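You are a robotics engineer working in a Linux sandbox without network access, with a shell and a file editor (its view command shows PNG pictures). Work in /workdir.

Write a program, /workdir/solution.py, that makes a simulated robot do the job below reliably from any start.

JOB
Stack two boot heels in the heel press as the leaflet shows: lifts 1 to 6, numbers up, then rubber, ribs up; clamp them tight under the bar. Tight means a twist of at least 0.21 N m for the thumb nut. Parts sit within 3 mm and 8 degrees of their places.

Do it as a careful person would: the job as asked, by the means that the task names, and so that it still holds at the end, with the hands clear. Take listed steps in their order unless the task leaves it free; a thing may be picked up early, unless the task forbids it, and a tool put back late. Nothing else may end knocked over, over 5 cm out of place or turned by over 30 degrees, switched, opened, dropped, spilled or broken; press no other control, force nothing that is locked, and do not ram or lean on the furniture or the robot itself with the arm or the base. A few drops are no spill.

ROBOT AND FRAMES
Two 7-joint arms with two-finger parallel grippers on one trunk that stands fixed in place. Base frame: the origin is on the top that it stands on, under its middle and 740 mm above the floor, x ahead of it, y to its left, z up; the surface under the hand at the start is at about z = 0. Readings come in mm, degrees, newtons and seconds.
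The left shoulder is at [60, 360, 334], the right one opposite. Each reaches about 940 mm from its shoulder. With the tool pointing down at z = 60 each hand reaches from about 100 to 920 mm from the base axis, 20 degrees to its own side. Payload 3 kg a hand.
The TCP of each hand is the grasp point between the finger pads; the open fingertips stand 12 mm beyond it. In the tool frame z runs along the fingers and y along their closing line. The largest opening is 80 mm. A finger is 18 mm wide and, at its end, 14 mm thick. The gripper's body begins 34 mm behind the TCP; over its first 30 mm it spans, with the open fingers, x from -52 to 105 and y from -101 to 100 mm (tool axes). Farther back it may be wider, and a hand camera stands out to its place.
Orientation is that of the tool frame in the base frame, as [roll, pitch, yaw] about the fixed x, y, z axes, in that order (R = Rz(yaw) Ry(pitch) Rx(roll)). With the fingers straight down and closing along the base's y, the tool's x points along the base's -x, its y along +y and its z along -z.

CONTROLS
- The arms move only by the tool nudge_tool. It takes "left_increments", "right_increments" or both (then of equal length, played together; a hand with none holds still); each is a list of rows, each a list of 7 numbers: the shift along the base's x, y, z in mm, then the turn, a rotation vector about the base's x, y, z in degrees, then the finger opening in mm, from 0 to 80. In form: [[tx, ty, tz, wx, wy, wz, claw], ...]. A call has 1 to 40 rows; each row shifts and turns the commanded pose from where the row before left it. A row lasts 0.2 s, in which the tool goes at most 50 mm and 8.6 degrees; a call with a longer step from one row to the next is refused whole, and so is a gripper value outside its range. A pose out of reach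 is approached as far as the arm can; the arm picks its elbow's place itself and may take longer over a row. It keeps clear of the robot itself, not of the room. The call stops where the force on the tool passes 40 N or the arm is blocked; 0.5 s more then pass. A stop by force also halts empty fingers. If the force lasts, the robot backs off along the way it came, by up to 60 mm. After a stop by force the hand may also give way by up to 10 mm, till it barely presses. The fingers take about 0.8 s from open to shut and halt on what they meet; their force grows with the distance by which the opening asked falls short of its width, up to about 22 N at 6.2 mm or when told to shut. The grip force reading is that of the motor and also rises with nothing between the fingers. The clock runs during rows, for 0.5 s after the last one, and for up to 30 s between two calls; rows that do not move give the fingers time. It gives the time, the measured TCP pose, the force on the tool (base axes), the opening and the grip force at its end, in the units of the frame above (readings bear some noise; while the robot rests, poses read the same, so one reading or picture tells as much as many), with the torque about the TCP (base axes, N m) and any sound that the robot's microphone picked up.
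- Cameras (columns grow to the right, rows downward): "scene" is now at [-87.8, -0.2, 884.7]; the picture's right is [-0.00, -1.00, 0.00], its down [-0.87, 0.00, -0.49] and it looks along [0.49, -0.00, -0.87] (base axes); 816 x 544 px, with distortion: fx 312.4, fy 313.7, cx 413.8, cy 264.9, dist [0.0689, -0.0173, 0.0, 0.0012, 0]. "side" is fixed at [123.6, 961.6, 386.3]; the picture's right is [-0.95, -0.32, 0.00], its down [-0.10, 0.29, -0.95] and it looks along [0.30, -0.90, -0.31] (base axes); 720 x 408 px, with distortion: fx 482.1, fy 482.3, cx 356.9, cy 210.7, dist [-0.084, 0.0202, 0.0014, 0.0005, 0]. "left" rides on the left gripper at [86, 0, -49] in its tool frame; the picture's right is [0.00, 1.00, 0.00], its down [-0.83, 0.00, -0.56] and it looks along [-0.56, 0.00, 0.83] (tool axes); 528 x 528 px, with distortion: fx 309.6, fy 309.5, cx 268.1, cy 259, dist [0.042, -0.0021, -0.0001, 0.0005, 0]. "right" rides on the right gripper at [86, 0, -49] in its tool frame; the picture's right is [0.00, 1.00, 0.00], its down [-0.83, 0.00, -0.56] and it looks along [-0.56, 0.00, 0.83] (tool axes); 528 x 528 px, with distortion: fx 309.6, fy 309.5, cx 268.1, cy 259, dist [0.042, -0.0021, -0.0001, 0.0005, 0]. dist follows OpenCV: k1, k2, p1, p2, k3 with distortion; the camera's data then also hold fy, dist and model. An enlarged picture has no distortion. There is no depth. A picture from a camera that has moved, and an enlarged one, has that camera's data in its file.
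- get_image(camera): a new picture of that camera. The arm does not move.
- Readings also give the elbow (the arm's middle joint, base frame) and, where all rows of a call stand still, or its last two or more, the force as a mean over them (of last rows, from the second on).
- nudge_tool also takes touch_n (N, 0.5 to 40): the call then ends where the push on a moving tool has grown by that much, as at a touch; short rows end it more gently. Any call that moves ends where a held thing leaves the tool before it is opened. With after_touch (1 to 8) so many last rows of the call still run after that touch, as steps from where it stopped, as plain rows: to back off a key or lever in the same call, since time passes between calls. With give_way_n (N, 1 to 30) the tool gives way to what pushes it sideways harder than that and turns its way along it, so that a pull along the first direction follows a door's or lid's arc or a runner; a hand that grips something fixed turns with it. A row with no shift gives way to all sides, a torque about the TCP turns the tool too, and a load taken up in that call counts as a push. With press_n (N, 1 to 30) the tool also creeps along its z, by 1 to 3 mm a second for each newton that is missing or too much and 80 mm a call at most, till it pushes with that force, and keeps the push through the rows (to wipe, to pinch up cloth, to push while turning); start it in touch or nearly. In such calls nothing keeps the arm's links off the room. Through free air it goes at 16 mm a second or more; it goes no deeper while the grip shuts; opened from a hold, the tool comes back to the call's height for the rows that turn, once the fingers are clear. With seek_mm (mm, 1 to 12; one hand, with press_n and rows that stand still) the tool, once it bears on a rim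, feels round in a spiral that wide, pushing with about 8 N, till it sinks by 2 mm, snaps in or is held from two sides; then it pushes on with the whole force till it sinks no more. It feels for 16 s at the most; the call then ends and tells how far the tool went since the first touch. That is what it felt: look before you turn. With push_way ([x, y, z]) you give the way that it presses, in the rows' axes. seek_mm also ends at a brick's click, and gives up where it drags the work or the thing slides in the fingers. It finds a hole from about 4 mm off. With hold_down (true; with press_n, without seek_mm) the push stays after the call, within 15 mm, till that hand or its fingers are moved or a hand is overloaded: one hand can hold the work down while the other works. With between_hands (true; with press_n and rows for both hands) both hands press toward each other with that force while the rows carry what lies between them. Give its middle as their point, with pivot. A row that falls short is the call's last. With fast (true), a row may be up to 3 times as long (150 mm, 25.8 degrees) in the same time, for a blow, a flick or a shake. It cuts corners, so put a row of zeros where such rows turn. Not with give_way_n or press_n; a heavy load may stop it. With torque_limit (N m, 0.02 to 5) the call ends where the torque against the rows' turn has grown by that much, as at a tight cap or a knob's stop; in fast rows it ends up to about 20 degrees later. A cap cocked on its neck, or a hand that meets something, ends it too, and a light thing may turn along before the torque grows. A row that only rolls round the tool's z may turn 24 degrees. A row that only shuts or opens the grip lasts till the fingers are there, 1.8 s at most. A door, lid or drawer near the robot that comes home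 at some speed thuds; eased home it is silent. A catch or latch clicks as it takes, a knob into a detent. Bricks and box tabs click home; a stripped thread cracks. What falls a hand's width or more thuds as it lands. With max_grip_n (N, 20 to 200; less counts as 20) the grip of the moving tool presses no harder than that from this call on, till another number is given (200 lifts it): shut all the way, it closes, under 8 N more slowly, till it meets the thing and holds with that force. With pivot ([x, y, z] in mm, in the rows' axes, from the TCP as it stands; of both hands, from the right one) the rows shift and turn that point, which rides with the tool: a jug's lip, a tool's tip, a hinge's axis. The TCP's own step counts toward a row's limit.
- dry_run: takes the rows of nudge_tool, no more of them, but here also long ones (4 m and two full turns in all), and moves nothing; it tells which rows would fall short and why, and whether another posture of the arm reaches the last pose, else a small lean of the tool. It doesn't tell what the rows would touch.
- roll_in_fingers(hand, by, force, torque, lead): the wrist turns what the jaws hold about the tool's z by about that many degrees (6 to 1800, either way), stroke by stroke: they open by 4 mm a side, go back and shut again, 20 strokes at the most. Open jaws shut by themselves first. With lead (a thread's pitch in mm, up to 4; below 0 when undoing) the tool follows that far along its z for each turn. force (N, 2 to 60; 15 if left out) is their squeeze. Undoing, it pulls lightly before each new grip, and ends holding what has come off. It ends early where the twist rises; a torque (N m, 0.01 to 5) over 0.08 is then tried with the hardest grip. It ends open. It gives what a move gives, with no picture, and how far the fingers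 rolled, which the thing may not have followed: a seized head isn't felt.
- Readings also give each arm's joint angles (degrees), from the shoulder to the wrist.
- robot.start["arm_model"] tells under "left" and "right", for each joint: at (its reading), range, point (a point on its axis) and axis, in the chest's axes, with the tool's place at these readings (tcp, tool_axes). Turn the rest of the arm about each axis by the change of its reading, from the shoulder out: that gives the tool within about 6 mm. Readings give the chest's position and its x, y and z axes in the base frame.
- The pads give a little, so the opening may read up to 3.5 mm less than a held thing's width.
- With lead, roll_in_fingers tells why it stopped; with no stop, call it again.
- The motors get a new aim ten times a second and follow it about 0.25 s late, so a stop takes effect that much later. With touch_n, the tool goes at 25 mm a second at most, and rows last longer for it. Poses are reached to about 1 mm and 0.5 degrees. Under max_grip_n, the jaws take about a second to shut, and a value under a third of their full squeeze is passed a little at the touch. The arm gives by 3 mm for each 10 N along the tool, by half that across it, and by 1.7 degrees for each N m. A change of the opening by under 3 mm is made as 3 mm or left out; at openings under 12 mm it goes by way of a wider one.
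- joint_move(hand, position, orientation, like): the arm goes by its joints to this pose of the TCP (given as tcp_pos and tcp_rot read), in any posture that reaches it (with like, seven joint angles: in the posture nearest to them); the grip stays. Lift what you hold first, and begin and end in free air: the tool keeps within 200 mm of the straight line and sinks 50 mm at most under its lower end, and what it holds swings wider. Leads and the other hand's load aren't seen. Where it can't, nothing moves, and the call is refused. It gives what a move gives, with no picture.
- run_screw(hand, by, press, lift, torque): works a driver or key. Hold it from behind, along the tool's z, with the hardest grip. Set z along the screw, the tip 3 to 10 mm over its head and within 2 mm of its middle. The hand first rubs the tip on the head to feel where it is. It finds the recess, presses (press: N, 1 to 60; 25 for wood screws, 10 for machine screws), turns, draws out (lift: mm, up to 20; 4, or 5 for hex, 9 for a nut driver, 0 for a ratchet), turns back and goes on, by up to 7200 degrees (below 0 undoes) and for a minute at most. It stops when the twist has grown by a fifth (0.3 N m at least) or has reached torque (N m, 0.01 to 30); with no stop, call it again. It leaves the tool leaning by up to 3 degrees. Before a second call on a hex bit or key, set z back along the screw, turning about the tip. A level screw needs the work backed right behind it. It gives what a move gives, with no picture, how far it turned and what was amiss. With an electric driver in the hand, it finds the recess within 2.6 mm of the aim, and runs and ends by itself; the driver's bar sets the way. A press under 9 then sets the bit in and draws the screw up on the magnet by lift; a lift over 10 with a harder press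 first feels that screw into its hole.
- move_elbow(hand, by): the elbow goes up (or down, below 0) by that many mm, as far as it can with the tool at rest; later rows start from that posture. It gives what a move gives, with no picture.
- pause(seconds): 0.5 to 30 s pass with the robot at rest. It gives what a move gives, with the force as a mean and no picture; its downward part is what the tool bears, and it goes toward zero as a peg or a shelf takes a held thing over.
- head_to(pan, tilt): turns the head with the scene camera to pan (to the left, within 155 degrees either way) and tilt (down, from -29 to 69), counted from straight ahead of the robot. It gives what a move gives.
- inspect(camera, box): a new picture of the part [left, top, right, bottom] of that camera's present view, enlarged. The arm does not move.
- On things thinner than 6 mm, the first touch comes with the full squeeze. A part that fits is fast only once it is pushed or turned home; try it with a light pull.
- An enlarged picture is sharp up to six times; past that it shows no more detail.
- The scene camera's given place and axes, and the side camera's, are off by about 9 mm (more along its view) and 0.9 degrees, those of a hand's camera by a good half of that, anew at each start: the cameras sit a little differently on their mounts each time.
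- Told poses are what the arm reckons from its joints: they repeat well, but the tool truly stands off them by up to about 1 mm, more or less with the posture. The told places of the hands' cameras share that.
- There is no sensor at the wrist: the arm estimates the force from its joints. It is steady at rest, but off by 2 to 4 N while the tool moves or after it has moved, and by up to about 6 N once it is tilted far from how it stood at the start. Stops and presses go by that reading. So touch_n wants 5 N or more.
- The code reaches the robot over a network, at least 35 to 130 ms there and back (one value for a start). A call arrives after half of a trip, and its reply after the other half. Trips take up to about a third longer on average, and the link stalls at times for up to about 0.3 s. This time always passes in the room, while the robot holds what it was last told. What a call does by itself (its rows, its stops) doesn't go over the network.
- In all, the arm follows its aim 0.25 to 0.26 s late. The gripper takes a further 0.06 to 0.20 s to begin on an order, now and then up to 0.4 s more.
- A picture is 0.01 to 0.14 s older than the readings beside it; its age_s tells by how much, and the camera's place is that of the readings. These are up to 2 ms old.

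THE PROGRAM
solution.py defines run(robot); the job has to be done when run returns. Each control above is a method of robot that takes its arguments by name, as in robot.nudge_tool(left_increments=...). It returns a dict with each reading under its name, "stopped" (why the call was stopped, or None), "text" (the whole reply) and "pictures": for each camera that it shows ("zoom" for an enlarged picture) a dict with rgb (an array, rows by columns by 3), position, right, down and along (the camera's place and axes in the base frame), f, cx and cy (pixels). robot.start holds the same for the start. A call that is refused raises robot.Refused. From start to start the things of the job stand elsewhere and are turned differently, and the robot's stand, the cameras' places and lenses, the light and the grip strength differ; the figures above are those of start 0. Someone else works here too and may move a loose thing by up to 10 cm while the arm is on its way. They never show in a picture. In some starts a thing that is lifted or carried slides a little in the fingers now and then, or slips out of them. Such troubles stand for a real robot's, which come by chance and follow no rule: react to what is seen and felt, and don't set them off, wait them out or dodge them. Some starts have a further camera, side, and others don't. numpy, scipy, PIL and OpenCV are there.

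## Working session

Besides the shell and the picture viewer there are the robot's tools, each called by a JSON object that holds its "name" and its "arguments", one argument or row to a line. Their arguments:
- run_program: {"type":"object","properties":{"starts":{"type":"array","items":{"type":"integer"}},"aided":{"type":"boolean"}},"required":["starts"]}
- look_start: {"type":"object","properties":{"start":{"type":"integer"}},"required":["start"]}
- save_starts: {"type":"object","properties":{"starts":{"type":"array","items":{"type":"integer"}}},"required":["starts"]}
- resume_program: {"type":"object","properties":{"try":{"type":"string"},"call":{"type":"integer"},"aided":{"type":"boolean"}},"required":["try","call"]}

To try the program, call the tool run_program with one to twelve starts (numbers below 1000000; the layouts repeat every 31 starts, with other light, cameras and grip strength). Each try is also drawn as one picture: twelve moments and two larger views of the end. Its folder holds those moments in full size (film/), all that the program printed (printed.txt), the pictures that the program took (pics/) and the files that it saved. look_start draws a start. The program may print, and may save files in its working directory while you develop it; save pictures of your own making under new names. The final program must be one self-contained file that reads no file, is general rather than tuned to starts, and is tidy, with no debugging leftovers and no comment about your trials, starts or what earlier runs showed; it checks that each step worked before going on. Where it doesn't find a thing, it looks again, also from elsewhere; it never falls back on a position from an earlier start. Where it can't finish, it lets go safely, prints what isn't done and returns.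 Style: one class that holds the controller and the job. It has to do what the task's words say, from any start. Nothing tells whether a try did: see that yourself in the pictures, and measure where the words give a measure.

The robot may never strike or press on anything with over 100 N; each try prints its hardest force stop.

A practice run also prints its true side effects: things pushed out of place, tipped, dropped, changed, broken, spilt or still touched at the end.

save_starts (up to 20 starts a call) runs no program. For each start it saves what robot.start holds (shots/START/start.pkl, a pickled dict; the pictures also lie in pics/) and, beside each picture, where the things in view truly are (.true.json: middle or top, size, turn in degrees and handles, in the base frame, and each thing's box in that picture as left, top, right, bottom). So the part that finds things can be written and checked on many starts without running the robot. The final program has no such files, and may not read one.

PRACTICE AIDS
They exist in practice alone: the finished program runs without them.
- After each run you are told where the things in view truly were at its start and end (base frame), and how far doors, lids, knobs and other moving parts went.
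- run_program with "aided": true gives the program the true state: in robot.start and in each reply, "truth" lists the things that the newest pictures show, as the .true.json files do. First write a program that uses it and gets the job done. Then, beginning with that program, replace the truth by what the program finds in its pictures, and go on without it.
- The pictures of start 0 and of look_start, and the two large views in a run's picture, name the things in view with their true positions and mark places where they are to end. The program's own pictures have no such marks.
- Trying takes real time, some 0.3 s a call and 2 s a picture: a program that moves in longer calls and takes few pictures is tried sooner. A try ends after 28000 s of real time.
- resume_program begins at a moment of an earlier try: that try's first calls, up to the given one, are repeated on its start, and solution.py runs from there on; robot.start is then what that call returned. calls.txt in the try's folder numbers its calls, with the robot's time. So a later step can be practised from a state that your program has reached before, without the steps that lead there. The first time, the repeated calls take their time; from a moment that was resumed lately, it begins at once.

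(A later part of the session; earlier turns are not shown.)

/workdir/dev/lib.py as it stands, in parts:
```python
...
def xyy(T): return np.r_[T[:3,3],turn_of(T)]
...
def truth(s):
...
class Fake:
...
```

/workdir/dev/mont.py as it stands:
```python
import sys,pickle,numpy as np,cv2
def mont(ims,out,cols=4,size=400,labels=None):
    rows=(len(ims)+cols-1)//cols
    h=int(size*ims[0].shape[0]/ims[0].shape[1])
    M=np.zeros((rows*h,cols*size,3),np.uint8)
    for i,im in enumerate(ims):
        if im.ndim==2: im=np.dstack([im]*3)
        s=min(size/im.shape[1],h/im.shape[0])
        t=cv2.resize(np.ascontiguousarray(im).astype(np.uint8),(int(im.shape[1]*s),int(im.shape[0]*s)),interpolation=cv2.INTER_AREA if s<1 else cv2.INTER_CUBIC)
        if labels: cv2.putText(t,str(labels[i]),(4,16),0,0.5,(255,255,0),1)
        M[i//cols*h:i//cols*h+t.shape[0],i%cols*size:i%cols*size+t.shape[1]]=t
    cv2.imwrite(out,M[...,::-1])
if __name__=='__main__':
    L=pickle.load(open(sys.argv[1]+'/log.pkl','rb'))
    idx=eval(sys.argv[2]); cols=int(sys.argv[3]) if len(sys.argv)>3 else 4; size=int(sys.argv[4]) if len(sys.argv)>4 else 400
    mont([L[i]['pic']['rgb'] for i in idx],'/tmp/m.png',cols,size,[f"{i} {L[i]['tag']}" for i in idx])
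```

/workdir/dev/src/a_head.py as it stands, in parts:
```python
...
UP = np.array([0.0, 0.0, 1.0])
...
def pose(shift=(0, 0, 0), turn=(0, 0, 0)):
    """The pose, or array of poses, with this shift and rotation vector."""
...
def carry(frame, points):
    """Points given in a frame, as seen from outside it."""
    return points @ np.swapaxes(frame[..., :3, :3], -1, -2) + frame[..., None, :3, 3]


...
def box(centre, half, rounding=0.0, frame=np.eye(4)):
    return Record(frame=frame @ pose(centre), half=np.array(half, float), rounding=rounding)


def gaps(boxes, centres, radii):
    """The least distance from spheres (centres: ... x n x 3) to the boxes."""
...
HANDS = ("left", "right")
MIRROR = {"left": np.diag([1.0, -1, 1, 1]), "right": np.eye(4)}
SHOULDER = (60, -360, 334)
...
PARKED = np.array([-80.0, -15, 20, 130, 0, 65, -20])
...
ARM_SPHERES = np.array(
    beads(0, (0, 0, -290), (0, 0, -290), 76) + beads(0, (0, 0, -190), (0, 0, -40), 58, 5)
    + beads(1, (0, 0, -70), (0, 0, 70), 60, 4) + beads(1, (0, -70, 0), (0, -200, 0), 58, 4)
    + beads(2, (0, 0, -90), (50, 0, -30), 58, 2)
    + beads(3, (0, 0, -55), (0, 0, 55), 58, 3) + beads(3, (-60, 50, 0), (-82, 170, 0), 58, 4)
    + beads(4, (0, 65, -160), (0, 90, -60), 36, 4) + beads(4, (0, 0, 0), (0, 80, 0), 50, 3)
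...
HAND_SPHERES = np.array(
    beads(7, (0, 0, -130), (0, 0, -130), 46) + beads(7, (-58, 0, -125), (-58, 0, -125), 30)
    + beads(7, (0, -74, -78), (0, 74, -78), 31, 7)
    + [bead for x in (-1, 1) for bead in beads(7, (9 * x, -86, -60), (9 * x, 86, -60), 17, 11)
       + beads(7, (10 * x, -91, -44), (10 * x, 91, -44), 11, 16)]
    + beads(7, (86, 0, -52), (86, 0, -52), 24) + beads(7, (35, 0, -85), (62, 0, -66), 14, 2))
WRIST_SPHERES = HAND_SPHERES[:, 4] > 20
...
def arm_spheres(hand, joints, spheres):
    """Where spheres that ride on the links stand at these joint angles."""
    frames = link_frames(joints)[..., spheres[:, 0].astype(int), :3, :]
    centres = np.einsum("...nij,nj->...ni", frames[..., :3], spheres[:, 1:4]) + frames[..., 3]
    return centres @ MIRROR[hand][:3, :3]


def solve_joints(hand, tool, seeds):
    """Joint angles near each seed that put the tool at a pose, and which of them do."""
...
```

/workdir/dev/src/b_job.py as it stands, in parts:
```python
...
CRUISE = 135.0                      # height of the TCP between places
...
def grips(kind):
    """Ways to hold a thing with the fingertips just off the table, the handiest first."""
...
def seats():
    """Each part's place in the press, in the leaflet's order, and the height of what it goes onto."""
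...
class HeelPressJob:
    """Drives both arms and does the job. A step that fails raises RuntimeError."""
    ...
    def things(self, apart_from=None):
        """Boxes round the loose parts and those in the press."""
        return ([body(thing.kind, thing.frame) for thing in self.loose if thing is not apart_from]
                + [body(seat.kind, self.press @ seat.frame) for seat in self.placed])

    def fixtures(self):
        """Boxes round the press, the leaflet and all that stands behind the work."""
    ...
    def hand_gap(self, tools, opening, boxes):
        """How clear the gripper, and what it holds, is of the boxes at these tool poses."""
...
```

```bash
cd /workdir/dev; cat src/b_job.py
```

```text
# ---------------------------------------------------------------------------- the job

CRUISE = 135.0                      # height of the TCP between places
LYING = (3, 3, 0, 0, 0, 4)          # how far off a guess may be, for a thing flat on the table
POINT_DOWN = pose(turn=(0, 180, 0))
NEEDED = dict.fromkeys(HEEL, 2) | {"bar": 1, "nut": 2}
SYMMETRY = dict.fromkeys(HEEL, (0,)) | {"bar": (0, 180), "nut": range(0, 360, 30)}


def stance(yaw, lean, place=(0, 0, 0)):
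    """A tool pose, pointing down, turned by yaw and leaning so that its camera rises."""
    return pose(place, yaw * UP) @ pose(turn=(0, lean, 0)) @ POINT_DOWN


def grips(kind):
    """Ways to hold a thing with the fingertips just off the table, the handiest first."""
    if kind == "nut":
        ways = [(0, 0, 0)]
    elif kind == "bar":
        ways = [(0, lean, abs(lean - 20) / 10) for lean in (20, 15, 25, 30)]
    else:
        ways = [(yaw, lean, cost + abs(lean - 20) / 8) for lean in (20, 10, 30, 0, -10)
                for yaw, cost in ((90, 0), (0, 2), (180, 2), (-90, 3))]
    for yaw, lean, cost in sorted(ways, key=lambda way: way[2]):
        height = 13.3 + 12 * (np.cos(np.radians(lean)) - 1) + 9 * abs(np.sin(np.radians(lean)))
        place = (-8 if kind == "bar" else 0, 0, height)
        yield Record(tool=stance(yaw, lean, place), cost=cost,
                     width=SHAPES[kind].size[0 if yaw % 180 else 1])


def seats():
    """Each part's place in the press, in the leaflet's order, and the height of what it goes onto."""
    height, sides = PLATE_TOP, (-1, 1)
    for kind in HEEL:
        size = SHAPES[kind].size
        for side in sides:
            place = (side * HEEL_X, FLAT_EDGE_Y + size[1] / 2, height)
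            yield Record(kind=kind, side=side, frame=pose(place), entry=PIN_TOP)
        height, sides = height + size[2], sides[::-1]
    yield Record(kind="bar", side=0, frame=pose((0, STUD_Y, height)), entry=STUD_TOP)
    for side in sides:
        place = (side * STUD_X, STUD_Y, height + SHAPES["bar"].size[2])
        yield Record(kind="nut", side=side, frame=pose(place), entry=STUD_TOP)


class HeelPressJob:
    """Drives both arms and does the job. A step that fails raises RuntimeError."""

    def __init__(self, robot):
        self.robot = robot
        self.now = dict(robot.start)
        self.lenses = {}
        for camera in (*HANDS, "scene"):
            picture = robot.start["pictures"][camera]
            lens = self.lenses[camera] = self.lens_of(picture)
            lens.size, lens.mount = np.array(picture["rgb"].shape[1::-1]), np.eye(4)
            lens.eye = inv(self.carrier(camera)) @ lens.eye
        self.opening = dict.fromkeys(HANDS, 80.0)
        self.press = self.leaflet = self.held = None
        self.loose, self.placed, self.shunned = [], [], []
        self.random = np.random.default_rng(0)

    # ------------------------------------------------------------------------ readings

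    def call(self, control, **arguments):
        """Uses a control, keeps its readings, and checks that a held thing is still there."""
        try:
            reply = getattr(self.robot, control)(**arguments)
        except self.robot.Refused as refusal:
            raise RuntimeError(f"{control} was refused: {refusal}") from None
        self.now.update(reply)
        if self.held and self.width(self.held.hand) < self.held.width - 12:
            lost, self.held = self.held, None
            raise RuntimeError(f"the {lost.kind} slipped out of the fingers")
        return reply

    def tool(self, hand):
        turn = Rotation.from_euler("xyz", self.now[f"{hand}_tcp_rot"], degrees=True)
        return pose(self.now[f"{hand}_tcp_pos"], turn.as_rotvec(degrees=True))

    def joints(self, hand):
        return np.array(self.now[f"{hand}_joint angles"], float)

    def width(self, hand):
        return self.now[f"{hand}_gripper_width"]

    def spheres_now(self, hand):
        """The whole arm as spheres (x, y, z, radius)."""
        spheres = np.r_[ARM_SPHERES, gripper_spheres(self.width(hand))]
        return np.c_[arm_spheres(hand, self.joints(hand), spheres), spheres[:, 4]]

    # ------------------------------------------------------------------------ the room

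    def things(self, apart_from=None):
        """Boxes round the loose parts and those in the press."""
        return ([body(thing.kind, thing.frame) for thing in self.loose if thing is not apart_from]
                + [body(seat.kind, self.press @ seat.frame) for seat in self.placed])

    def fixtures(self):
        """Boxes round the press, the leaflet and all that stands behind the work."""
        boxes = [box((900, 0, 135), (450, 1200, 135))]
        if self.leaflet is not None:
            page, foot = self.leaflet @ pose(turn=(LEAFLET_SLOPE, 0, 0)), self.leaflet[:3, 3]
            boxes = [box((0, 148, -15), (214, 152, 19), 0, page),
                     box((0, 90, 20), (214, 70, 25), 0, self.leaflet),
                     box((foot[0] + 260, 0, 500), (100, 1500, 500)),
                     box((foot[0] + 170, self.press[1, 3] - 950, 135), (200, 500, 135))]
        if self.press is not None:
            posts = [(side * STUD_X, STUD_Y, STUD_TOP, 4) for side in (-1, 1)]
            posts += [(side * HEEL_X + pin * PIN_X, FLAT_EDGE_Y + PIN_INSET, PIN_TOP, 2)
                      for side, pin in product((-1, 1), repeat=2)]
            boxes += [box((x, y, top / 2), (radius, radius, top / 2 + 1), radius, self.press)
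                      for x, y, top, radius in posts] + [body("press", self.press)]
        return boxes

    def arm_gap(self, hand, joints):
        """How clear the arm is of itself, the mast, the other arm and the room, in these postures."""
        spheres = np.r_[ARM_SPHERES, HAND_SPHERES[WRIST_SPHERES]]
        centres, links, radii = arm_spheres(hand, joints, spheres), spheres[:, 0], spheres[:, 4]
        near, far = np.nonzero((links[:, None] <= 1) & (links >= 4) | (links[:, None] <= 3) & (links == 7))
        own = norm(centres[:, near] - centres[:, far], axis=2) - radii[near] - radii[far]
        mast = np.hypot(centres[..., 0] + 10, centres[..., 1]) - radii - 45
        other = arm_spheres(HANDS[hand == "left"], PARKED, spheres)
        apart = norm(centres[:, :, None] - other, axis=3) - radii[:, None] - radii
        upper = (links >= 2) & (links < 7)
        room = gaps(self.fixtures() + [box((0, 0, 0), (2000, 2000, 20))], centres[:, upper], radii[upper])
        return np.min([own.min(1), mast.min(1), apart.min((1, 2)) - 20, room - 10], 0)

    def hand_gap(self, tools, opening, boxes):
        """How clear the gripper, and what it holds, is of the boxes at these tool poses."""
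        spheres = gripper_spheres(opening)[:, 1:]
        if self.held:
            half = SHAPES[self.held.kind].size / 2
            filling = grid(*[(span - 8, (span - 8) / np.ceil(span / 20)) for span in half[:2]], 0)
            centres = carry(self.held.hold, filling + half * UP)
            spheres = np.r_[spheres, np.c_[centres, np.full(len(centres), 11)]]
        return gaps(boxes, carry(tools, spheres[:, :3]), spheres[:, 3])

    # ------------------------------------------------------------------------ planning

    def posture(self, hand, tools):
        """The easiest posture at the last of these tool poses from which the arm reaches them all."""
        first = MIRROR[hand] @ tools[0] @ MIRROR[hand]
        x, y, _ = first[:3, 3] - SHOULDER
        bearing, yaw = np.degrees(np.arctan2((y, -first[0, 1]), (x, first[1, 1])))
        joints = np.array([(bearing - swivel, pitch, swivel, 125, 0, 55 - pitch,
                            (bearing - yaw + 225) % 360 - 225)
                           for swivel in (0, 30, -30, 60, -60, 90, -90) for pitch in (20, -40)])
        strain = np.zeros(len(joints))
        for tool in tools:
            joints, good = solve_joints(hand, tool, joints)
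            gap = self.arm_gap(hand, joints)
            slack = np.minimum(joints - JOINT_LOW, JOINT_HIGH - joints)
            strain = np.maximum(strain, (joints[:, 2] / 45) ** 2 + (joints[:, 4] / 70) ** 2
                                + np.maximum(0, 35 - gap) / 6 + np.maximum(0, 14 - slack).sum(1) / 5
                                + np.maximum(0, 45 - joints[:, 3]) / 8)
            good &= gap > 6
            joints, strain = joints[good], strain[good]
            if not good.any():
                return None
        return Record(joints=joints[strain.argmin()], cost=strain.min())

    def descent(self, hand, frames, grip, opening, boxes, highest=0.0):
        """The best way down onto a thing at any of its like poses, ending at most so much above it."""
        boxes = [solid for solid in boxes
                 if carry(solid.frame, solid.half[None] * UP)[0, 2] > frames[0][2, 3] + 3]
        ways = []
        for frame in frames:
            low = frame @ grip.tool
            heights = np.arange(0, CRUISE - low[2, 3], 3.0)
            clear = self.hand_gap(pose(np.outer(heights, UP)) @ low, opening, boxes)
            stop = heights[clear < 2.5].max(initial=-3) + 3
            if stop > highest or any(hand == h and np.allclose(low, tool, atol=0.2)
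                                     for h, tool in self.shunned):
                continue
            way = self.posture(hand, [raised(low, stop), raised(low, heights[-1])])
            if way:
                way.frame, way.stop = frame, stop
                way.cost += max(0, 6 - clear[heights >= stop].min()) / 3
                ways.append(way)
        return min(ways, key=lambda way: way.cost, default=None)

    def plan(self, thing, goal, entry=0.0):
        """The best hand, grip and postures to take a thing to a goal, or None."""
        turns = pose(turn=np.outer(SYMMETRY[thing.kind], UP))
        boxes, best = self.fixtures() + self.things(apart_from=thing), None
        highest = max(0.0, entry - 15 - goal[2, 3])
        for grip, hand in product(grips(thing.kind), HANDS):
            if best and grip.cost >= best.cost:
                break
            pick = self.descent(hand, thing.frame @ turns, grip, grip.width + 12, boxes)
            put = pick and self.descent(hand, goal @ turns, grip, grip.width + 5, boxes, highest)
            if put and (not best or grip.cost + pick.cost + put.cost < best.cost):
                best = Record(hand=hand, grip=grip, pick=pick, put=put,
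                              cost=grip.cost + pick.cost + put.cost)
        return best

    def clearance(self, hand, joints):
        boxes = self.fixtures() + self.things() + [box((0, 0, 0), (2000, 2000, 40))]
        return np.minimum(self.arm_gap(hand, joints),
                          self.hand_gap(tool_at(hand, joints), self.opening[hand], boxes))

    def leg_is_clear(self, hand, start, end, margin):
        joints = np.linspace(start, end, 3 + int(abs(end - start).max() / 4))
        tips = tool_at(hand, joints)[:, :3, 3]
        return (norm(tips - np.linspace(tips[0], tips[-1], len(tips)), axis=1).max() < 150
                and tips[:, 2].min() > tips[[0, -1], 2].min() - 30
                and self.clearance(hand, joints).min() > margin)

    def route(self, hand, goal, direct):
        """Postures that lead to the goal by clear legs: the shortest way through scattered ones."""
        ends = np.array([self.joints(hand), goal])
        margin = min(20, self.clearance(hand, ends).min() - 3)
        if direct and self.leg_is_clear(hand, *ends, margin):
            return [goal]
        line = np.linspace(*ends, 400)
        upright = np.c_[line[:, 0] + 0.8 * line[:, 2], np.tile((-5, 0, 125, 0, 60), (400, 1)), line[:, 6]]
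        between = line + self.random.random((400, 1)) * (upright - line)
        between = np.clip(between + self.random.normal(0, 10, (400, 7)), JOINT_LOW, JOINT_HIGH)
        between = between[self.clearance(hand, between) > margin + 10]
        nodes = np.r_[ends, self.random.permutation(between)[:60]]
        lengths, checked = norm(nodes[:, None] - nodes, axis=2) + 25, set()
        lengths[0, 1] = lengths[1, 0] = 0
        for _ in range(400):
            toward_goal = dijkstra(lengths, indices=1, return_predecessors=True)[1]
            if toward_goal[0] < 0:
                break
            path = [0]
            while path[-1] != 1:
                path.append(toward_goal[path[-1]])
            for leg in zip(path, path[1:]):
                if leg not in checked and not self.leg_is_clear(hand, *nodes[list(leg)], margin):
                    lengths[leg] = lengths[leg[::-1]] = 0
                    break
                checked.add(leg)
            else:
                return nodes[path[1:]]
        raise RuntimeError(f"no clear way for the {hand} arm")

    # ------------------------------------------------------------------------ moving

    def nudge(self, hand, rows, **options):
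        rows = [[*map(float, row), float(self.opening[hand])] for row in rows]
        return self.call("nudge_tool", **{f"{hand}_increments": rows}, **options)

    def move(self, hand, goal, step=25.0, feel=False):
        """Moves the tool in a straight line; feeling, it stops at a touch. Tells whether it arrived."""
        start = self.tool(hand)
        change = np.r_[goal[:3, 3] - start[:3, 3], turn_of(goal @ inv(start))]
        count = int(np.clip(np.ceil(max(norm(change[:3]) / step, norm(change[3:]) / 5)), 1, 38))
        rows = [change / count] * count + [np.zeros(6)] * 2
        stopped = self.nudge(hand, rows, **({"touch_n": 6} if feel else {}))["stopped"]
        arrived = not stopped and norm(self.tool(hand)[:3, 3] - goal[:3, 3]) < 4
        if not (arrived or feel):
            raise RuntimeError(f"the {hand} hand did not get there ({stopped or 'out of reach'})")
        return arrived

    def set_fingers(self, hand, opening):
        self.opening[hand] = min(opening, 80)
        self.nudge(hand, np.zeros((3, 6)))

    def rise(self, hand, height=CRUISE):
        tool = self.tool(hand)
        if tool[2, 3] < height - 8:
            self.move(hand, raised(tool, height - tool[2, 3]), step=15)

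    def travel(self, hand, goal):
        """Takes an arm to a posture by its joints, with the other arm out of the way."""
        if goal is not PARKED:
            self.park(HANDS[hand == "left"])
        self.rise(hand)
        for attempt in range(4):
            try:
                for joints in self.route(hand, goal, direct=attempt == 0):
                    tool = tool_at(hand, joints)
                    angles = Rotation.from_matrix(tool[:3, :3]).as_euler("xyz", degrees=True)
                    if self.call("joint_move", hand=hand, position=tool[:3, 3].tolist(),
                                 orientation=angles.tolist(), like=joints.tolist())["stopped"]:
                        raise RuntimeError(f"the {hand} arm was stopped: {self.now['stopped']}")
                return
            except RuntimeError as trouble:
                if attempt == 3 or "refused" not in str(trouble):
                    raise
< truncated lines 286-315 >
... = slopes(shot.image, 1.0)
        shot.spheres = np.concatenate([self.spheres_now(hand) for hand in HANDS if hand != camera])
        if camera in HANDS:
            fingers = gripper_spheres(self.width(camera))[len(HAND_SPHERES):]
            shot.spheres = np.r_[shot.spheres, np.c_[carry(self.tool(camera), fingers[:, 1:4]), fingers[:, 4]]]
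        return shot

    def viewpoint(self, hand, target, distance, yaw, lean):
        """A posture in which the hand's camera looks at a point, or None."""
        tool = stance(yaw, lean)
        tool[:3, 3] = target - carry(tool @ self.lenses[hand].eye, distance * UP[None])[0]
        if self.hand_gap(tool, 80, self.fixtures()) > 25:
            return self.posture(hand, [tool])

    def look_over(self, target, distance=280):
        """A picture of a place from whichever hand sees it best, or None."""
        views = [(view.cost + abs(lean - 30) / 10, hand, view.joints)
                 for hand, yaw, lean in product(HANDS, range(-90, 91, 45), (30, 10))
                 if (view := self.viewpoint(hand, target, distance, yaw, lean))]
        if views:
            _, hand, joints = min(views, key=lambda view: view[0])
            self.travel(hand, joints)
            self.set_fingers(hand, 80)
            return self.look(hand, target, 0.6 * distance)

    def sight_press(self, shot, guess, span, spread=(3, 3, 6, 1, 1, 2)):
        """The press as a picture shows it, searched for within span of the guess, or None."""
        if span > 20:
            guess = search(shot, "press", around(guess, (span, 7), (span, 7), yaw=(36, 4)), 7)
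        if span:
            guess = search(shot, "press", around(guess, (16, 2), (16, 2), yaw=(5, 1)), 2)
        blockers = [body(seat.kind, guess @ seat.frame) for seat in self.placed]
        if self.held:
            blockers.append(body(self.held.kind, self.tool(self.held.hand) @ self.held.hold))
        found = fit(shot, "press", guess, spread, blockers)
        return found.frame if found.match > 0.7 and found.seen > 0.14 else None

    def find_press(self):
        """Finds the press with the head's camera, else with the hands' cameras."""
        shot = self.look("scene")
        for y in (200, 400, 0):
            guess = search(shot, "press", around(pose((240, y, 0), -90 * UP), (160, 8), (120, 8), yaw=(40, 5)), 8)
            self.press = self.sight_press(self.look("scene", guess[:3, 3], 170), guess, 20)
            if self.press is not None:
                return
        for y in (400, 200, 0, -200):
            shot = self.look_over(np.array([240.0, y, 0]), 400)
            self.press = shot and self.sight_press(shot, pose((240, y, 0), -90 * UP), 140)
            if self.press is not None:
                return
        raise RuntimeError("the press is nowhere to be seen")

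    def find_leaflet(self):
        guess = pose((540, self.press[1, 3], 4), -90 * UP)
        shot = self.look("scene", guess[:3, 3] + (60, 0, 100), 290)
        self.leaflet = search(shot, "leaflet", around(guess, (180, 6), (114, 6), yaw=(12, 2)), 6)

    def correct_mount(self, camera, sightings, spread):
        """Finds how a camera sits on its mount, and where the press stands, from views of the press."""
        lens, corners = self.lenses[camera], np.array(rectangle(232, 96, PLATE_TOP))

        def unpack(x):
            return pose(x[:3], x[3:6]), self.press @ pose((*x[6:8], 0), x[8] * UP)

        def misfit(x):
            mount, press = unpack(x)
            errors = []
            for shot, seen in sightings:
                pixels, scale = project(shot, carry(seen, corners))
                moved = shot.eye @ inv(mount) @ inv(shot.eye) @ press
                errors.append((project(shot, carry(moved, corners))[0] - pixels) * scale[:, None] / 0.4)
            return np.r_[np.ravel(errors), x / spread]

        mount, self.press = unpack(least_squares(misfit, np.zeros(9)).x)
        lens.mount = lens.mount @ mount

    def calibrate(self):
        """Ties each camera to the arms by looking at the press from several sides."""
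        self.press = pose(self.press[:3, 3] * (1, 1, 0), turn_of(self.press) * UP)
        doubt = 20
        for hand in HANDS:
            target = self.press[:3, 3] + PLATE_TOP * UP
            views = [view for yaw, lean in zip(range(-120, 121, 20), (10, 25) * 7)
                     if (view := self.viewpoint(hand, target, 240, yaw, lean)) and view.cost < 5]
            sightings = []
            for index in sorted({0, len(views) // 2, len(views) - 1} if views else ()):
                self.travel(hand, views[index].joints)
                self.set_fingers(hand, 80)
                shot = self.look(hand, target, 140)
                seen = self.sight_press(shot, self.press, 42)
                if seen is not None:
                    sightings.append((shot, seen))
            if sightings:
                self.correct_mount(hand, sightings, (5, 5, 5, 0.5, 0.5, 0.5, doubt, doubt, doubt / 5))
                doubt = 1
            self.park(hand)
        shot = self.look("scene", self.press[:3, 3], 170)
        seen = self.sight_press(shot, self.press, 42, (3, 3, 12, 0, 0, 2))
        if seen is not None:
            self.correct_mount("scene", [(shot, seen)], (9, 9, 12, 0.9, 0.9, 0.9, 0.1, 0.1, 0.02))

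    def identify(self, shot, spot):
        """The part that lies at a coloured spot, told by its colour, size and holes, or None."""
        colour, fits = colour_of(shot, spot + 9 * UP, 12), []
        for kind in NEEDED:
            if SHAPES[kind].colour == colour:
                turns = 0 if kind == "nut" else (176, 8)
                guess = search(shot, kind, around(pose(spot), (10, 2), (10, 2), yaw=turns), 2)
                fits.append(fit(shot, kind, guess, LYING))
        best = max(fits, key=lambda found: found.match + found.holes / 2, default=None)
        return best if best and self.convincing(best, seen=0.7) else None

    @staticmethod
    def convincing(found, seen=0.3):
        least = {"bar": 0.4, "nut": 0.6}.get(found.kind, 0.75)
        return found.seen > seen and found.match > least and found.holes > 0.55

    def note(self, found):
        self.loose = [thing for thing in self.loose
                      if norm(thing.frame[:2, 3] - found.frame[:2, 3]) > 20] + [found]

    def scan(self, shot, centre, span):
        """Brings the list of loose parts up to date with a picture."""
        blockers = self.fixtures()[:2] + [body(seat.kind, self.press @ seat.frame) for seat in self.placed]
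        ring = np.array(circle(0, 0, 8, 40))
        self.loose = [thing for thing in self.loose if thing.kind == "bar"
                      or abs(thing.frame[:3, 3] - centre).max() > span - 40
                      or not visible(shot, carry(thing.frame, ring), blockers).all()]
        for spot in coloured_spots(shot, centre, span, blockers):
            if found := self.identify(shot, spot):
                self.note(found)

    def scan_for_bar(self, shot, centre):
        guess = search(shot, "bar", around(pose(centre, -90 * UP), (112, 4), (112, 4), yaw=(44, 2)), 4)
        found = fit(shot, "bar", guess, LYING)
        if self.convincing(found, seen=0.6):
            self.loose = [thing for thing in self.loose if thing.kind != "bar"] + [found]

    def missing(self):
        known = [thing.kind for thing in self.loose + self.placed]
        return [kind for kind, count in NEEDED.items() if known.count(kind) < count]

    def survey(self):
        """Looks the table over with the head's camera, then with the hands' while parts are missing."""
        for hand in HANDS:
            self.park(hand)
        middle = self.press[:3, 3] * (1, 1, 0)
        behind = middle + (110, 0, 0)
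        if "bar" in self.missing():
            self.scan_for_bar(self.look("scene", behind, 200), behind)
        for x, y in product((190, 420), (-280, 0, 280)):
            centre = np.array([x, middle[1] + y, 0])
            shot = self.look("scene", centre, 200)
            self.scan(shot, centre, 210)
        whole = self.look("scene")
        places = [np.array([x, middle[1] + y, 0.0]) for x, y in product((170, 310, 450), range(-320, 321, 160))]
        patch = grid((80, 20), (80, 20), 0)
        for centre in sorted(places, key=lambda place: visible(whole, place + patch).mean()):
            if not self.missing():
                break
            if shot := self.look_over(centre):
                self.scan(shot, centre, 190)
                if "bar" in self.missing():
                    self.scan_for_bar(shot, centre)

    # ------------------------------------------------------------------------ handling

    def pick(self, thing, plan):
        """Takes a thing off the table, after a close look at where it lies now."""
        hand, grip = plan.hand, plan.grip
        self.travel(hand, plan.pick.joints)
        self.opening[hand] = min(grip.width + 12, 80)
        self.move(hand, raised(plan.pick.frame @ grip.tool, 45))
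        shot = self.look(hand, thing.frame[:3, 3], 50 + SHAPES[thing.kind].size[0] / 2)
        turns = 0 if thing.kind == "nut" else (6, 1.5)
        guess = search(shot, thing.kind, around(plan.pick.frame, (10, 2), (10, 2), yaw=turns), 2)
        found = fit(shot, thing.kind, guess, np.multiply(LYING, (1, 1, 1, 1, 1, bool(turns))))
        self.loose.remove(thing)
        if not self.convincing(found):
            raise RuntimeError(f"the {thing.kind} is no longer where it lay")
        self.loose.append(found)
        if norm(found.frame[:2, 3] - thing.frame[:2, 3]) > 8:
            raise RuntimeError(f"the {thing.kind} has shifted")
        low = found.frame @ grip.tool
        self.move(hand, raised(low, 22))
        if not self.move(hand, low, step=4, feel=True) and self.tool(hand)[2, 3] > low[2, 3] + 2.5:
            raise RuntimeError(f"a finger met something beside the {thing.kind}")
        self.set_fingers(hand, 0)
        self.loose.remove(found)
        if not -4.5 < self.width(hand) - grip.width < 1.5:
            self.set_fingers(hand, grip.width + 12)
            raise RuntimeError(f"the fingers did not close on the {thing.kind}")
        hold = inv(self.tool(hand)) @ found.frame
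        self.held = Record(kind=thing.kind, hand=hand, width=grip.width, hold=hold)
        self.rise(hand)

    def sight_held(self, shot):
        """Measures how the held thing sits in the fingers."""
        kind, tool = self.held.kind, self.tool(self.held.hand)
        spread = {"nut": (2, 2, 1, 2, 2, 0), "bar": (3, 1, 1.5, 1.5, 3, 1.5)}.get(kind, (2, 2, 1.5, 4, 4, 3))
        found = fit(shot, kind, tool @ self.held.hold, spread)
        if not self.convincing(found):
            slips = around(tool, (14, 2), 0, (4, 2), 0, (40, 4), (12, 4)) @ self.held.hold
            found = fit(shot, kind, search(shot, kind, slips, 2), spread)
        if not self.convincing(found):
            raise RuntimeError(f"the {kind} does not sit as it should in the fingers")
        self.held.hold = inv(tool) @ found.frame

    def sight_both(self, hand):
        """Measures the held thing and the press in one picture, stepping aside if it hides the press."""
        here = self.tool(hand)
        for aside in (0, -40, 40):
            if aside:
                self.move(hand, pose(aside * self.press[:3, 1]) @ raised(here, max(0, CRUISE - here[2, 3])))
            shot = self.look(hand)
            self.sight_held(shot)
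            for span in (0, 120):
                seen = self.sight_press(shot, self.press, span, (2, 2, 1, 0, 0, 1))
                if seen is not None:
                    self.press = seen
                    return
        raise RuntimeError("the press is out of sight")

    def thread(self, seat, plan):
        """Lowers the held part onto its pins or studs, as far as the hand can follow it."""
        hand = plan.hand
        target = inv(self.press) @ plan.put.frame
        self.travel(hand, plan.put.joints)
        self.nudge(hand, np.zeros((1, 6)))
        self.sight_both(hand)

        def tool_for(height):
            return raised(self.press @ target, height - target[2, 3]) @ inv(self.held.hold)

        for attempt in range(3):
            self.move(hand, tool_for(seat.entry + 14))
            shot = self.look(hand)
            self.sight_held(shot)
            if (seen := self.sight_press(shot, self.press, 0, (1, 1, 0.5, 0, 0, 0.3))) is not None:
                self.press = seen
            for height in (8, 3):
                self.move(hand, tool_for(seat.entry + height), step=5)
            bottom = target[2, 3] + plan.put.stop
            self.move(hand, tool_for(bottom), step=1.5, feel=True)
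            self.sight_held(self.look(hand))
            off = inv(self.press @ target) @ self.tool(hand) @ self.held.hold
            if off[2, 3] < plan.put.stop + 1.5 and norm(off[:2, 3]) < 2 and tilt_of(off) < 4:
                return
        raise RuntimeError(f"the {seat.kind} does not go on")

    def let_go(self, hand):
        width, self.held = self.held.width, None
        self.set_fingers(hand, width + 5)
        self.rise(hand)

    def check_seated(self, hand, seat):
        """Checks by eye that a part lies in its place."""
        shot = self.look(hand, self.press[:3, 3] + seat.frame[2, 3] * UP, 140)
        self.placed.append(seat)
        if (seen := self.sight_press(shot, self.press, 0, (2, 2, 1, 0, 0, 1))) is not None:
            self.press = seen
        found = fit(shot, seat.kind, self.press @ seat.frame, (1, 1, 2, 2, 2, 2), reach=2)
        off = inv(self.press @ seat.frame) @ found.frame
        print("seated", seat.kind, off[:3, 3].round(1), turn_of(off).round(1), round(found.match, 2))

    def fit_part(self, seat):
        """Fetches the part for a seat and puts it there."""
        if not any(thing.kind == seat.kind for thing in self.loose):
            self.survey()
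        things = [thing for thing in self.loose if thing.kind == seat.kind]
        if not things:
            raise RuntimeError(f"no {seat.kind} is to be seen")
        thing = max(things, key=lambda thing: seat.side * (inv(self.press) @ thing.frame)[0, 3])
        plan = self.plan(thing, self.press @ seat.frame, seat.entry)
        if not plan:
            raise RuntimeError(f"neither hand can bring the {seat.kind} to the press")
        self.pick(thing, plan)
        self.thread(seat, plan)
        self.let_go(plan.hand)
        self.check_seated(plan.hand, seat)

    def prepare(self):
        for hand in HANDS:
            self.move(hand, raised(self.tool(hand), max(0, 390 - self.tool(hand)[2, 3])))
        for hand in HANDS:
            self.park(hand)
        self.find_press()
        self.find_leaflet()
        self.calibrate()
        self.find_leaflet()
        self.survey()

    def run(self):
        self.prepare()
        for seat in seats():
            if seat.kind == "nut":
                break
            self.fit_part(seat)


def run(robot):
    HeelPressJob(robot).run()
```

```bash
cd /workdir/dev; cat lib.py plan_test.py; ls; ls ../runs ../shots | head -80
```

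```text
import sys,pickle,time,json,glob
exec(compile(open('/workdir/dev/src/a_head.py').read()+open('/workdir/dev/src/b_job.py').read(),'/workdir/dev/main.py','exec'))
from mont import mont
np.set_printoptions(precision=2,suppress=True,linewidth=170)
def tool_of(st,h):
    T=np.eye(4); T[:3,:3]=Rotation.from_euler('xyz',st[h+'_tcp_rot'],degrees=True).as_matrix(); T[:3,3]=st[h+'_tcp_pos']; return T
def mkshot(e,mount=np.eye(4)):
    p=e['pic']; st=e['state']; eye=np.eye(4); eye[:3]=np.c_[p['right'],p['down'],p['along'],p['position']]
    U,_,V=np.linalg.svd(eye[:3,:3]); eye[:3,:3]=U@V
    eye=eye@mount; S=[]
    for h in HANDS:
        g=gripper_spheres(st[h+'_gripper_width'])
        if h==e['cam']: g=g[len(HAND_SPHERES):]; S.append(np.c_[carry(tool_of(st,h),g[:,1:4]),g[:,4]])
        else: g=np.r_[ARM_SPHERES,g]; S.append(np.c_[arm_spheres(h,np.array(st[h+'_joint angles']),g),g[:,4]])
    im=p['rgb'].astype(np.float32)
    return Record(eye=eye,focal=p['f'],centre=np.array([p['cx'],p['cy']]),image=im,slopes=slopes(im,1.0),spheres=np.concatenate(S))
def xyy(T): return np.r_[T[:3,3],turn_of(T)]
def draw(shot,items,k=2,blockers=(),gain=1.5):
    im=cv2.resize(np.clip(shot.image*gain,0,255).astype(np.uint8),None,fx=k,fy=k,interpolation=cv2.INTER_CUBIC)
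    for kind,T in items:
        l,s=edges(kind,carry(inv(T),shot.eye[None,:3,3])); P=carry(T,l[:,0]); v=visible(shot,P,blockers); uv=project(shot,P)[0]
        for q,so,vi in zip(uv,s,v):
            if abs(q).max()<3000: cv2.circle(im,tuple(np.round(((q+.5)*k-.5)*16).astype(int)),16,[(255,0,0),(255,255,0),(0,255,255),(255,0,255)][so] if vi else (0,0,255),-1,cv2.LINE_AA,4)
    return im

def truth(s):
    out=[]
    for f in sorted(glob.glob(f'/workdir/shots/{s}/pics/*.true.json')):
      for t in json.load(open(f))['things']:
        n=t['name']; k={'heel press':'press','rubber top piece':'rubber','clamp bar':'bar','thumb nut':'nut'}.get(n)
        if n=='heel lift': k=HEEL[round((62-t['size'][1])/3)]
        T=pose((*t['centre'][:2],0),(0,0,t['yaw']))
        if k and not any(k==a and norm(T-b)<5 for a,b in out): out.append((k,T))
    return out
class Fake:
    class Refused(Exception): pass
    def __init__(s,n): s.start=pickle.load(open(f'/workdir/shots/{n}/start.pkl','rb'))
from lib import *
for n in eval(sys.argv[1]):
    job=HeelPressJob(Fake(n)); T=truth(n); job.press=[f for k,f in T if k=='press'][0]
    job.loose=[Record(kind=k,frame=f) for k,f in T if k!='press']
    for y in(190,250)[len([1 for k,f in T if k=='nut']):]: job.loose.append(Record(kind='nut',frame=pose((job.press[0,3]+y,job.press[1,3]+10,0))))
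    job.leaflet=pose((max(job.press[0,3]+295,max([t.frame[0,3] for t in job.loose if abs(t.frame[1,3]-job.press[1,3])<220])+45),job.press[1,3],4),-90*UP)
    t=time.time(); o=[]
    for seat in seats():
        th=[x for x in job.loose if x.kind==seat.kind]
        if not th: o.append('--'); continue
        th=max(th,key=lambda x:seat.side*(inv(job.press)@x.frame)[0,3])
        p=job.plan(th,job.press@seat.frame,seat.entry)
        if p:
            g=p.grip.tool; yaw=round(np.degrees(np.arctan2(-g[0,1],g[1,1]))); lean=round(np.degrees(np.arcsin(g[2,0])))
            o.append(f"{p.hand[0]}{'' if (yaw,lean)==(90,20) or seat.kind in('bar','nut') else (yaw,lean)}{p.cost:.0f}"+(f"/{p.put.stop:.0f}" if seat.kind=='lift 1' else ''))
        else: o.append(f'NONE{seat.kind}{th.frame[:2,3]}')
        job.loose=[x for x in job.loose if x is not th]; job.placed.append(seat)
    print(n,job.press[:2,3],' '.join(o),round(time.time()-t))
base.py
cams4.pkl
col.py
geo.py
he4.pkl
kin.py
lib.py
m1.py
m2.py
m3.py
m4.py
m5.py
m6.py
m7.py
mont.py
plan_test.py
src
t.py
../runs:
003_start0
004_start0
005_start0
006_start0
007_start0
008_start0
008_start1
008_start10
008_start11
008_start18
008_start2
008_start22
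008_start24
008_start29
008_start30
008_start4
008_start5

../shots:
0
1
10
11
12
13
14
15
16
17
18
19
2
20
21
22
23
24
25
26
27
28
29
3
30
4
5
6
7
8
9
```

```bash
cd /workdir/dev; sed -n 283,320p src/b_job.py; cat mont.py
```

```text
            except RuntimeError as trouble:
                if attempt == 3 or "refused" not in str(trouble):
                    raise

    def park(self, hand):
        if norm(self.tool(hand)[:3, 3] - tool_at(hand, PARKED)[:3, 3]) > 30:
            self.travel(hand, PARKED)

    # ------------------------------------------------------------------------ looking

    @staticmethod
    def lens_of(picture):
        axes = Rotation.from_matrix(np.c_[picture["right"], picture["down"], picture["along"]])
        return Record(eye=pose(picture["position"], axes.as_rotvec(degrees=True)), focal=picture["f"],
                      centre=np.array([picture["cx"], picture["cy"]]))

    def carrier(self, camera):
        return self.tool(camera) if camera in HANDS else np.eye(4)

    def look(self, camera, centre=None, radius=None):
        """A new picture: the whole view, or the part of it round a point."""
        lens = self.lenses[camera]
        middle, half = lens.size / 2, lens.size / 2
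        if centre is not None:
            pixel, scale = project(lens, carry(inv(self.carrier(camera)), centre[None]))
            half = half * min(1, radius / scale[0] / half.min())
            middle = np.clip(pixel[0], half, lens.size - half)
        corners = np.r_[middle - half, middle + half].round().astype(int).tolist()
        picture = self.call("inspect", camera=camera, box=corners)["pictures"]["zoom"]
        shot = self.lens_of(picture)
        shot.eye = shot.eye @ lens.mount
        shot.image = picture["rgb"].astype(np.float32)
        shot.slopes = slopes(shot.image, 1.0)
        shot.spheres = np.concatenate([self.spheres_now(hand) for hand in HANDS if hand != camera])
        if camera in HANDS:
            fingers = gripper_spheres(self.width(camera))[len(HAND_SPHERES):]
            shot.spheres = np.r_[shot.spheres, np.c_[carry(self.tool(camera), fingers[:, 1:4]), fingers[:, 4]]]
        return shot
import sys,pickle,numpy as np,cv2
def mont(ims,out,cols=4,size=400,labels=None):
    rows=(len(ims)+cols-1)//cols
    h=int(size*ims[0].shape[0]/ims[0].shape[1])
    M=np.zeros((rows*h,cols*size,3),np.uint8)
    for i,im in enumerate(ims):
        if im.ndim==2: im=np.dstack([im]*3)
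        s=min(size/im.shape[1],h/im.shape[0])
        t=cv2.resize(np.ascontiguousarray(im).astype(np.uint8),(int(im.shape[1]*s),int(im.shape[0]*s)),interpolation=cv2.INTER_AREA if s<1 else cv2.INTER_CUBIC)
        if labels: cv2.putText(t,str(labels[i]),(4,16),0,0.5,(255,255,0),1)
        M[i//cols*h:i//cols*h+t.shape[0],i%cols*size:i%cols*size+t.shape[1]]=t
    cv2.imwrite(out,M[...,::-1])
if __name__=='__main__':
    L=pickle.load(open(sys.argv[1]+'/log.pkl','rb'))
    idx=eval(sys.argv[2]); cols=int(sys.argv[3]) if len(sys.argv)>3 else 4; size=int(sys.argv[4]) if len(sys.argv)>4 else 400
    mont([L[i]['pic']['rgb'] for i in idx],'/tmp/m.png',cols,size,[f"{i} {L[i]['tag']}" for i in idx])
```

View /workdir/start0/pics/000_scene.png

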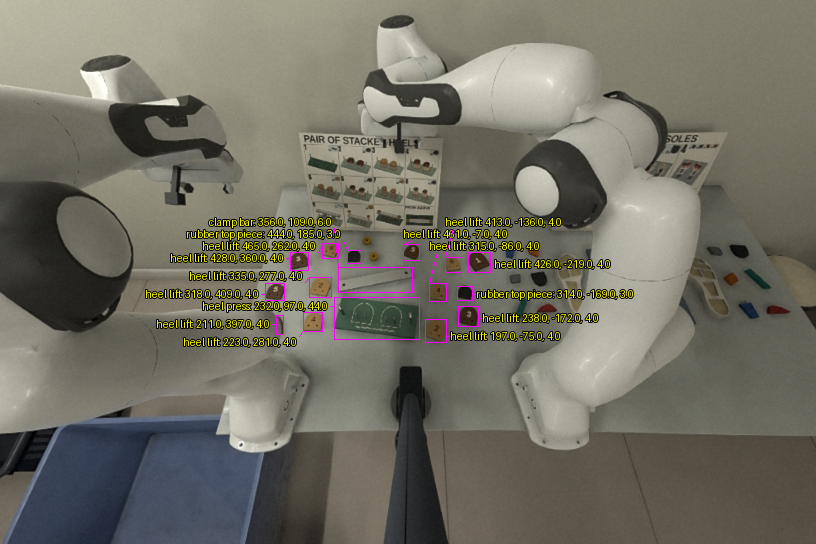

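View /workdir/start0/pics/000_side.png

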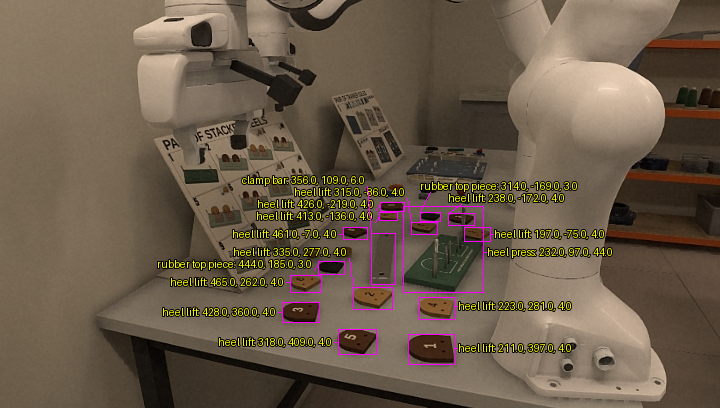

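```bash
cd /workdir/dev; cat > why.py <<'EOF'
from lib import *
def setup(n):
    job=HeelPressJob(Fake(n)); T=truth(n); job.press=[f for k,f in T if k=='press'][0]
    job.loose=[Record(kind=k,frame=f) for k,f in T if k!='press']
    job.leaflet=pose((max(job.press[0,3]+295,max([t.frame[0,3] for t in job.loose if abs(t.frame[1,3]-job.press[1,3])<220])+45),job.press[1,3],4),-90*UP)
    return job
def gapparts(job,hand,joints):
    self=job
    spheres = np.r_[ARM_SPHERES, HAND_SPHERES[WRIST_SPHERES]]
    centres, links, radii = arm_spheres(hand, joints, spheres), spheres[:, 0], spheres[:, 4]
    near, far = np.nonzero((links[:, None] <= 1) & (links >= 4) | (links[:, None] <= 3) & (links == 7))
    own = norm(centres[:, near] - centres[:, far], axis=2) - radii[near] - radii[far]
    mast = np.hypot(centres[..., 0] + 10, centres[..., 1]) - radii - 45
    other = arm_spheres(HANDS[hand == "left"], PARKED, spheres)
    apart = norm(centres[:, :, None] - other, axis=3) - radii[:, None] - radii
    upper = (links >= 2) & (links < 7)
    room = gaps(self.fixtures() + [box((0, 0, 0), (2000, 2000, 20))], centres[:, upper], radii[upper])
    return np.c_[own.min(1), mast.min(1), apart.min((1, 2)) - 20, room - 10], [(int(links[near[i]]),int(links[far[i]])) for i in own.argmin(1)]
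def diag(job,hand,tool):
    first = MIRROR[hand] @ tool @ MIRROR[hand]
    x, y, _ = first[:3, 3] - SHOULDER
    bearing, yaw = np.degrees(np.arctan2((y, -first[0, 1]), (x, first[1, 1])))
    joints = np.array([(bearing - swivel, pitch, swivel, 125, 0, 55 - pitch,(bearing - yaw + 225) % 360 - 225) for swivel in (0, 30, -30, 60, -60, 90, -90) for pitch in (20, -40)])
    j,g=solve_joints(hand,tool,joints)
    if not g.any(): return 'no IK'
    G,p=gapparts(job,hand,j[g]); i=G.min(1).argmax()
    return f"{g.sum()} ik, best gaps {G[i].round()} {p[i]} q={j[g][i].round()}"
if __name__=='__main__':
    n=int(sys.argv[1]); job=setup(n); x,y=map(float,sys.argv[2:4]); print(xyy(job.press),job.leaflet[:3,3])
    th=min(job.loose,key=lambda t:norm(t.frame[:2,3]-(x,y))); print(th.kind,xyy(th.frame))
    seat=[s for s in seats() if s.kind==th.kind and s.side*(inv(job.press)@th.frame)[0,3]>=0][0]
    boxes=job.fixtures()+job.things(th)
    for g in list(grips(th.kind))[:int(sys.argv[4]) if len(sys.argv)>4 else 8]:
        t=g.tool; yaw=round(np.degrees(np.arctan2(-t[0,1],t[1,1]))); lean=round(np.degrees(np.arcsin(t[2,0])))
        for nm,F in (('pick',th.frame),('put',job.press@seat.frame)):
            low=F@g.tool; hs=np.arange(0,CRUISE-low[2,3],3.)
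            bs=[b for b in boxes if carry(b.frame,b.half[None]*UP)[0,2]>F[2,3]+3]
            c=np.array([job.hand_gap(pose(np.outer(hs,UP))@low,g.width+(12 if nm=='pick' else 5),[b]) for b in bs])
            print(yaw,lean,nm,'gap',c.min().round(1),'box',c.min(1).argmin(),'stop',hs[c.min(0)<2.5].max(initial=-3)+3,'| L',diag(job,'left',low),'| R',diag(job,'right',low))
EOF
python3 why.py 0 211 397 4; python3 why.py 0 465 262 4; python3 why.py 30 300 300 3
```

```text
[232.  97.   0.  -0.  -0. -98.] [527.  97.   4.]
lift 1 [211. 397.   0.   0.   0. -77.]
90 20 pick gap 37.2 box 17 stop 0.0 | L no IK | R no IK
90 20 put gap 1.7 box 4 stop 18.0 | L 12 ik, best gaps [103. 154. 342.  78.] (1, 4) q=[ -6.  18.  45. 163.  -6.  21.  37.] | R 12 ik, best gaps [223. 140. 133.  78.] (3, 7) q=[ 35.  36.  29. 125.   3.  30.  66.]
90 10 pick gap 38.9 box 17 stop 0.0 | L no IK | R 12 ik, best gaps [219.  23. -32. 108.] (3, 7) q=[ 67.  75.  21.  47. -13.  65.  66.]
90 10 put gap -7.3 box 4 stop 42.0 | L 9 ik, best gaps [140. 106. 299.  72.] (0, 4) q=[ 69.  12. -11. 165.  46.  14.   4.] | R 12 ik, best gaps [209. 110. 123.  72.] (1, 4) q=[ 31.  37.  33. 127. -23.  27.  89.]
90 30 pick gap 34.7 box 17 stop 0.0 | L no IK | R no IK
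90 30 put gap 6.9 box 4 stop 0.0 | L 14 ik, best gaps [111. 182. 346.  86.] (1, 4) q=[ 158.  -28. -127.  157.  -18.   35.   43.] | R 12 ik, best gaps [225. 175. 145.  86.] (3, 7) q=[ 16.  47.  45. 122.  -8.  36.  70.]
0 20 pick gap 29.5 box 19 stop 0.0 | L no IK | R 5 ik, best gaps [214.  87. -31.  44.] (3, 7) q=[  54.   66.   30.   79.  -34.   26. -190.]
0 20 put gap -2.5 box 4 stop 6.0 | L 14 ik, best gaps [125.  88. 298.  73.] (1, 4) q=[ 92.  14. -35. 164. -14.  20. -27.] | R 10 ik, best gaps [186.  65. 137.  46.] (1, 4) q=[  59.   32.    5.  138.  -25.  -10. -174.]
[232.  97.   0.  -0.  -0. -98.] [527.  97.   4.]
lift 6 [ 465.  262.    0.   -0.   -0. -106.]
90 20 pick gap -4.7 box 0 stop 15.0 | L 14 ik, best gaps [182. 217. 504.  34.] (1, 4) q=[ 145.  -37. -137.  134.  -40.   46.   26.] | R 12 ik, best gaps [221.  80. 150.  34.] (3, 7) q=[ 71.  71. -33.  58.  54.  72.  48.]
90 20 put gap 3.4 box 3 stop 0.0 | L 14 ik, best gaps [105. 132. 307. 103.] (1, 4) q=[105.   5. -54. 164.  34.  32.  11.] | R 12 ik, best gaps [218. 133. 138. 103.] (1, 4) q=[ 20.  37.  44. 127. -12.  33.  78.]
90 10 pick gap 13.7 box 22 stop 0.0 | L 14 ik, best gaps [162. 216. 504.  61.] (1, 4) q=[ 146.  -33. -140.  141.  -46.   32.   30.] | R 12 ik, best gaps [227. 123. 155.  61.] (3, 7) q=[53. 62.  4. 67.  7. 54. 66.]
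90 10 put gap 1.6 box 3 stop 9.0 | L no IK | R 12 ik, best gaps [205. 106. 129. 101.] (1, 4) q=[ 24.  35.  42. 128. -26.  31.  92.]
90 30 pick gap -26.6 box 0 stop 57.0 | L 14 ik, best gaps [226. 148. 317.   5.] (3, 7) q=[-118.  -42.  135.  127.   34.   59.  -27.] | R 12 ik, best gaps [210. 197. 240.   5.] (3, 7) q=[ 32.  78.  39.  51. -13.  71.  68.]
90 30 put gap 5.6 box 3 stop 0.0 | L 14 ik, best gaps [121. 173. 339. 106.] (1, 4) q=[ 158.  -14. -119.  160.    6.   39.   27.] | R 12 ik, best gaps [227. 109. 111. 106.] (3, 7) q=[ 50.  29.  14. 123.  32.  44.  45.]
0 20 pick gap -6.4 box 0 stop 18.0 | L 14 ik, best gaps [142. 213. 497.  96.] (1, 4) q=[-31.  32.  42. 142. -79.  42. -25.] | R 8 ik, best gaps [213. 197. 216.  93.] (3, 7) q=[  32.   60.   27.   88.  -39.   21. -177.]
0 20 put gap 15.1 box 5 stop 0.0 | L 14 ik, best gaps [104. 103. 292. 102.] (1, 4) q=[ 62.   3.  -7. 165. -28.  30. -17.] | R 10 ik, best gaps [181.  59. 141.  80.] (1, 4) q=[  56.   26.    9.  141.  -25.   -6. -174.]
[ 238.  411.    0.   -0.   -0. -100.] [533. 411.   4.]
lift 2 [252. 220.   0.   0.   0. -90.]
90 20 pick gap 18.8 box 10 stop 0.0 | L 4 ik, best gaps [ 97. 104. 349. 101.] (0, 7) q=[ 80.  17. -36. 166.  58.  28. -14.] | R 12 ik, best gaps [226. 151.  77. 101.] (3, 7) q=[ 39.  49.  31. 105.  -8.  41.  69.]
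90 20 put gap 0.2 box 5 stop 15.0 | L no IK | R 12 ik, best gaps [224. 107.  -4.  83.] (3, 7) q=[ 49.  69.  37.  66. -18.  56.  87.]
90 10 pick gap 18.6 box 5 stop 0.0 | L 3 ik, best gaps [ 86. 113. 346.  92.] (0, 7) q=[ 69.  15. -18. 168.  72.  13. -21.] | R 12 ik, best gaps [225. 149.  66.  92.] (3, 7) q=[ 39.  48.  32. 107. -24.  37.  83.]
90 10 put gap -7.6 box 5 stop 36.0 | L no IK | R 12 ik, best gaps [226.  88. -14.  77.] (3, 7) q=[ 53.  66.  33.  68. -25.  55.  94.]
90 30 pick gap 18.0 box 10 stop 0.0 | L 14 ik, best gaps [ 99. 205. 429.  89.] (1, 4) q=[ 158.  -21. -138.  164.   -7.   29.   28.] | R 12 ik, best gaps [227. 195.  89.  89.] (3, 7) q=[ 28.  57.  42. 100. -12.  49.  68.]
90 30 put gap 7.2 box 5 stop 0.0 | L no IK | R 12 ik, best gaps [221. 124.  17.  89.] (3, 7) q=[ 46.  73.  42.  63. -12.  60.  81.]
```

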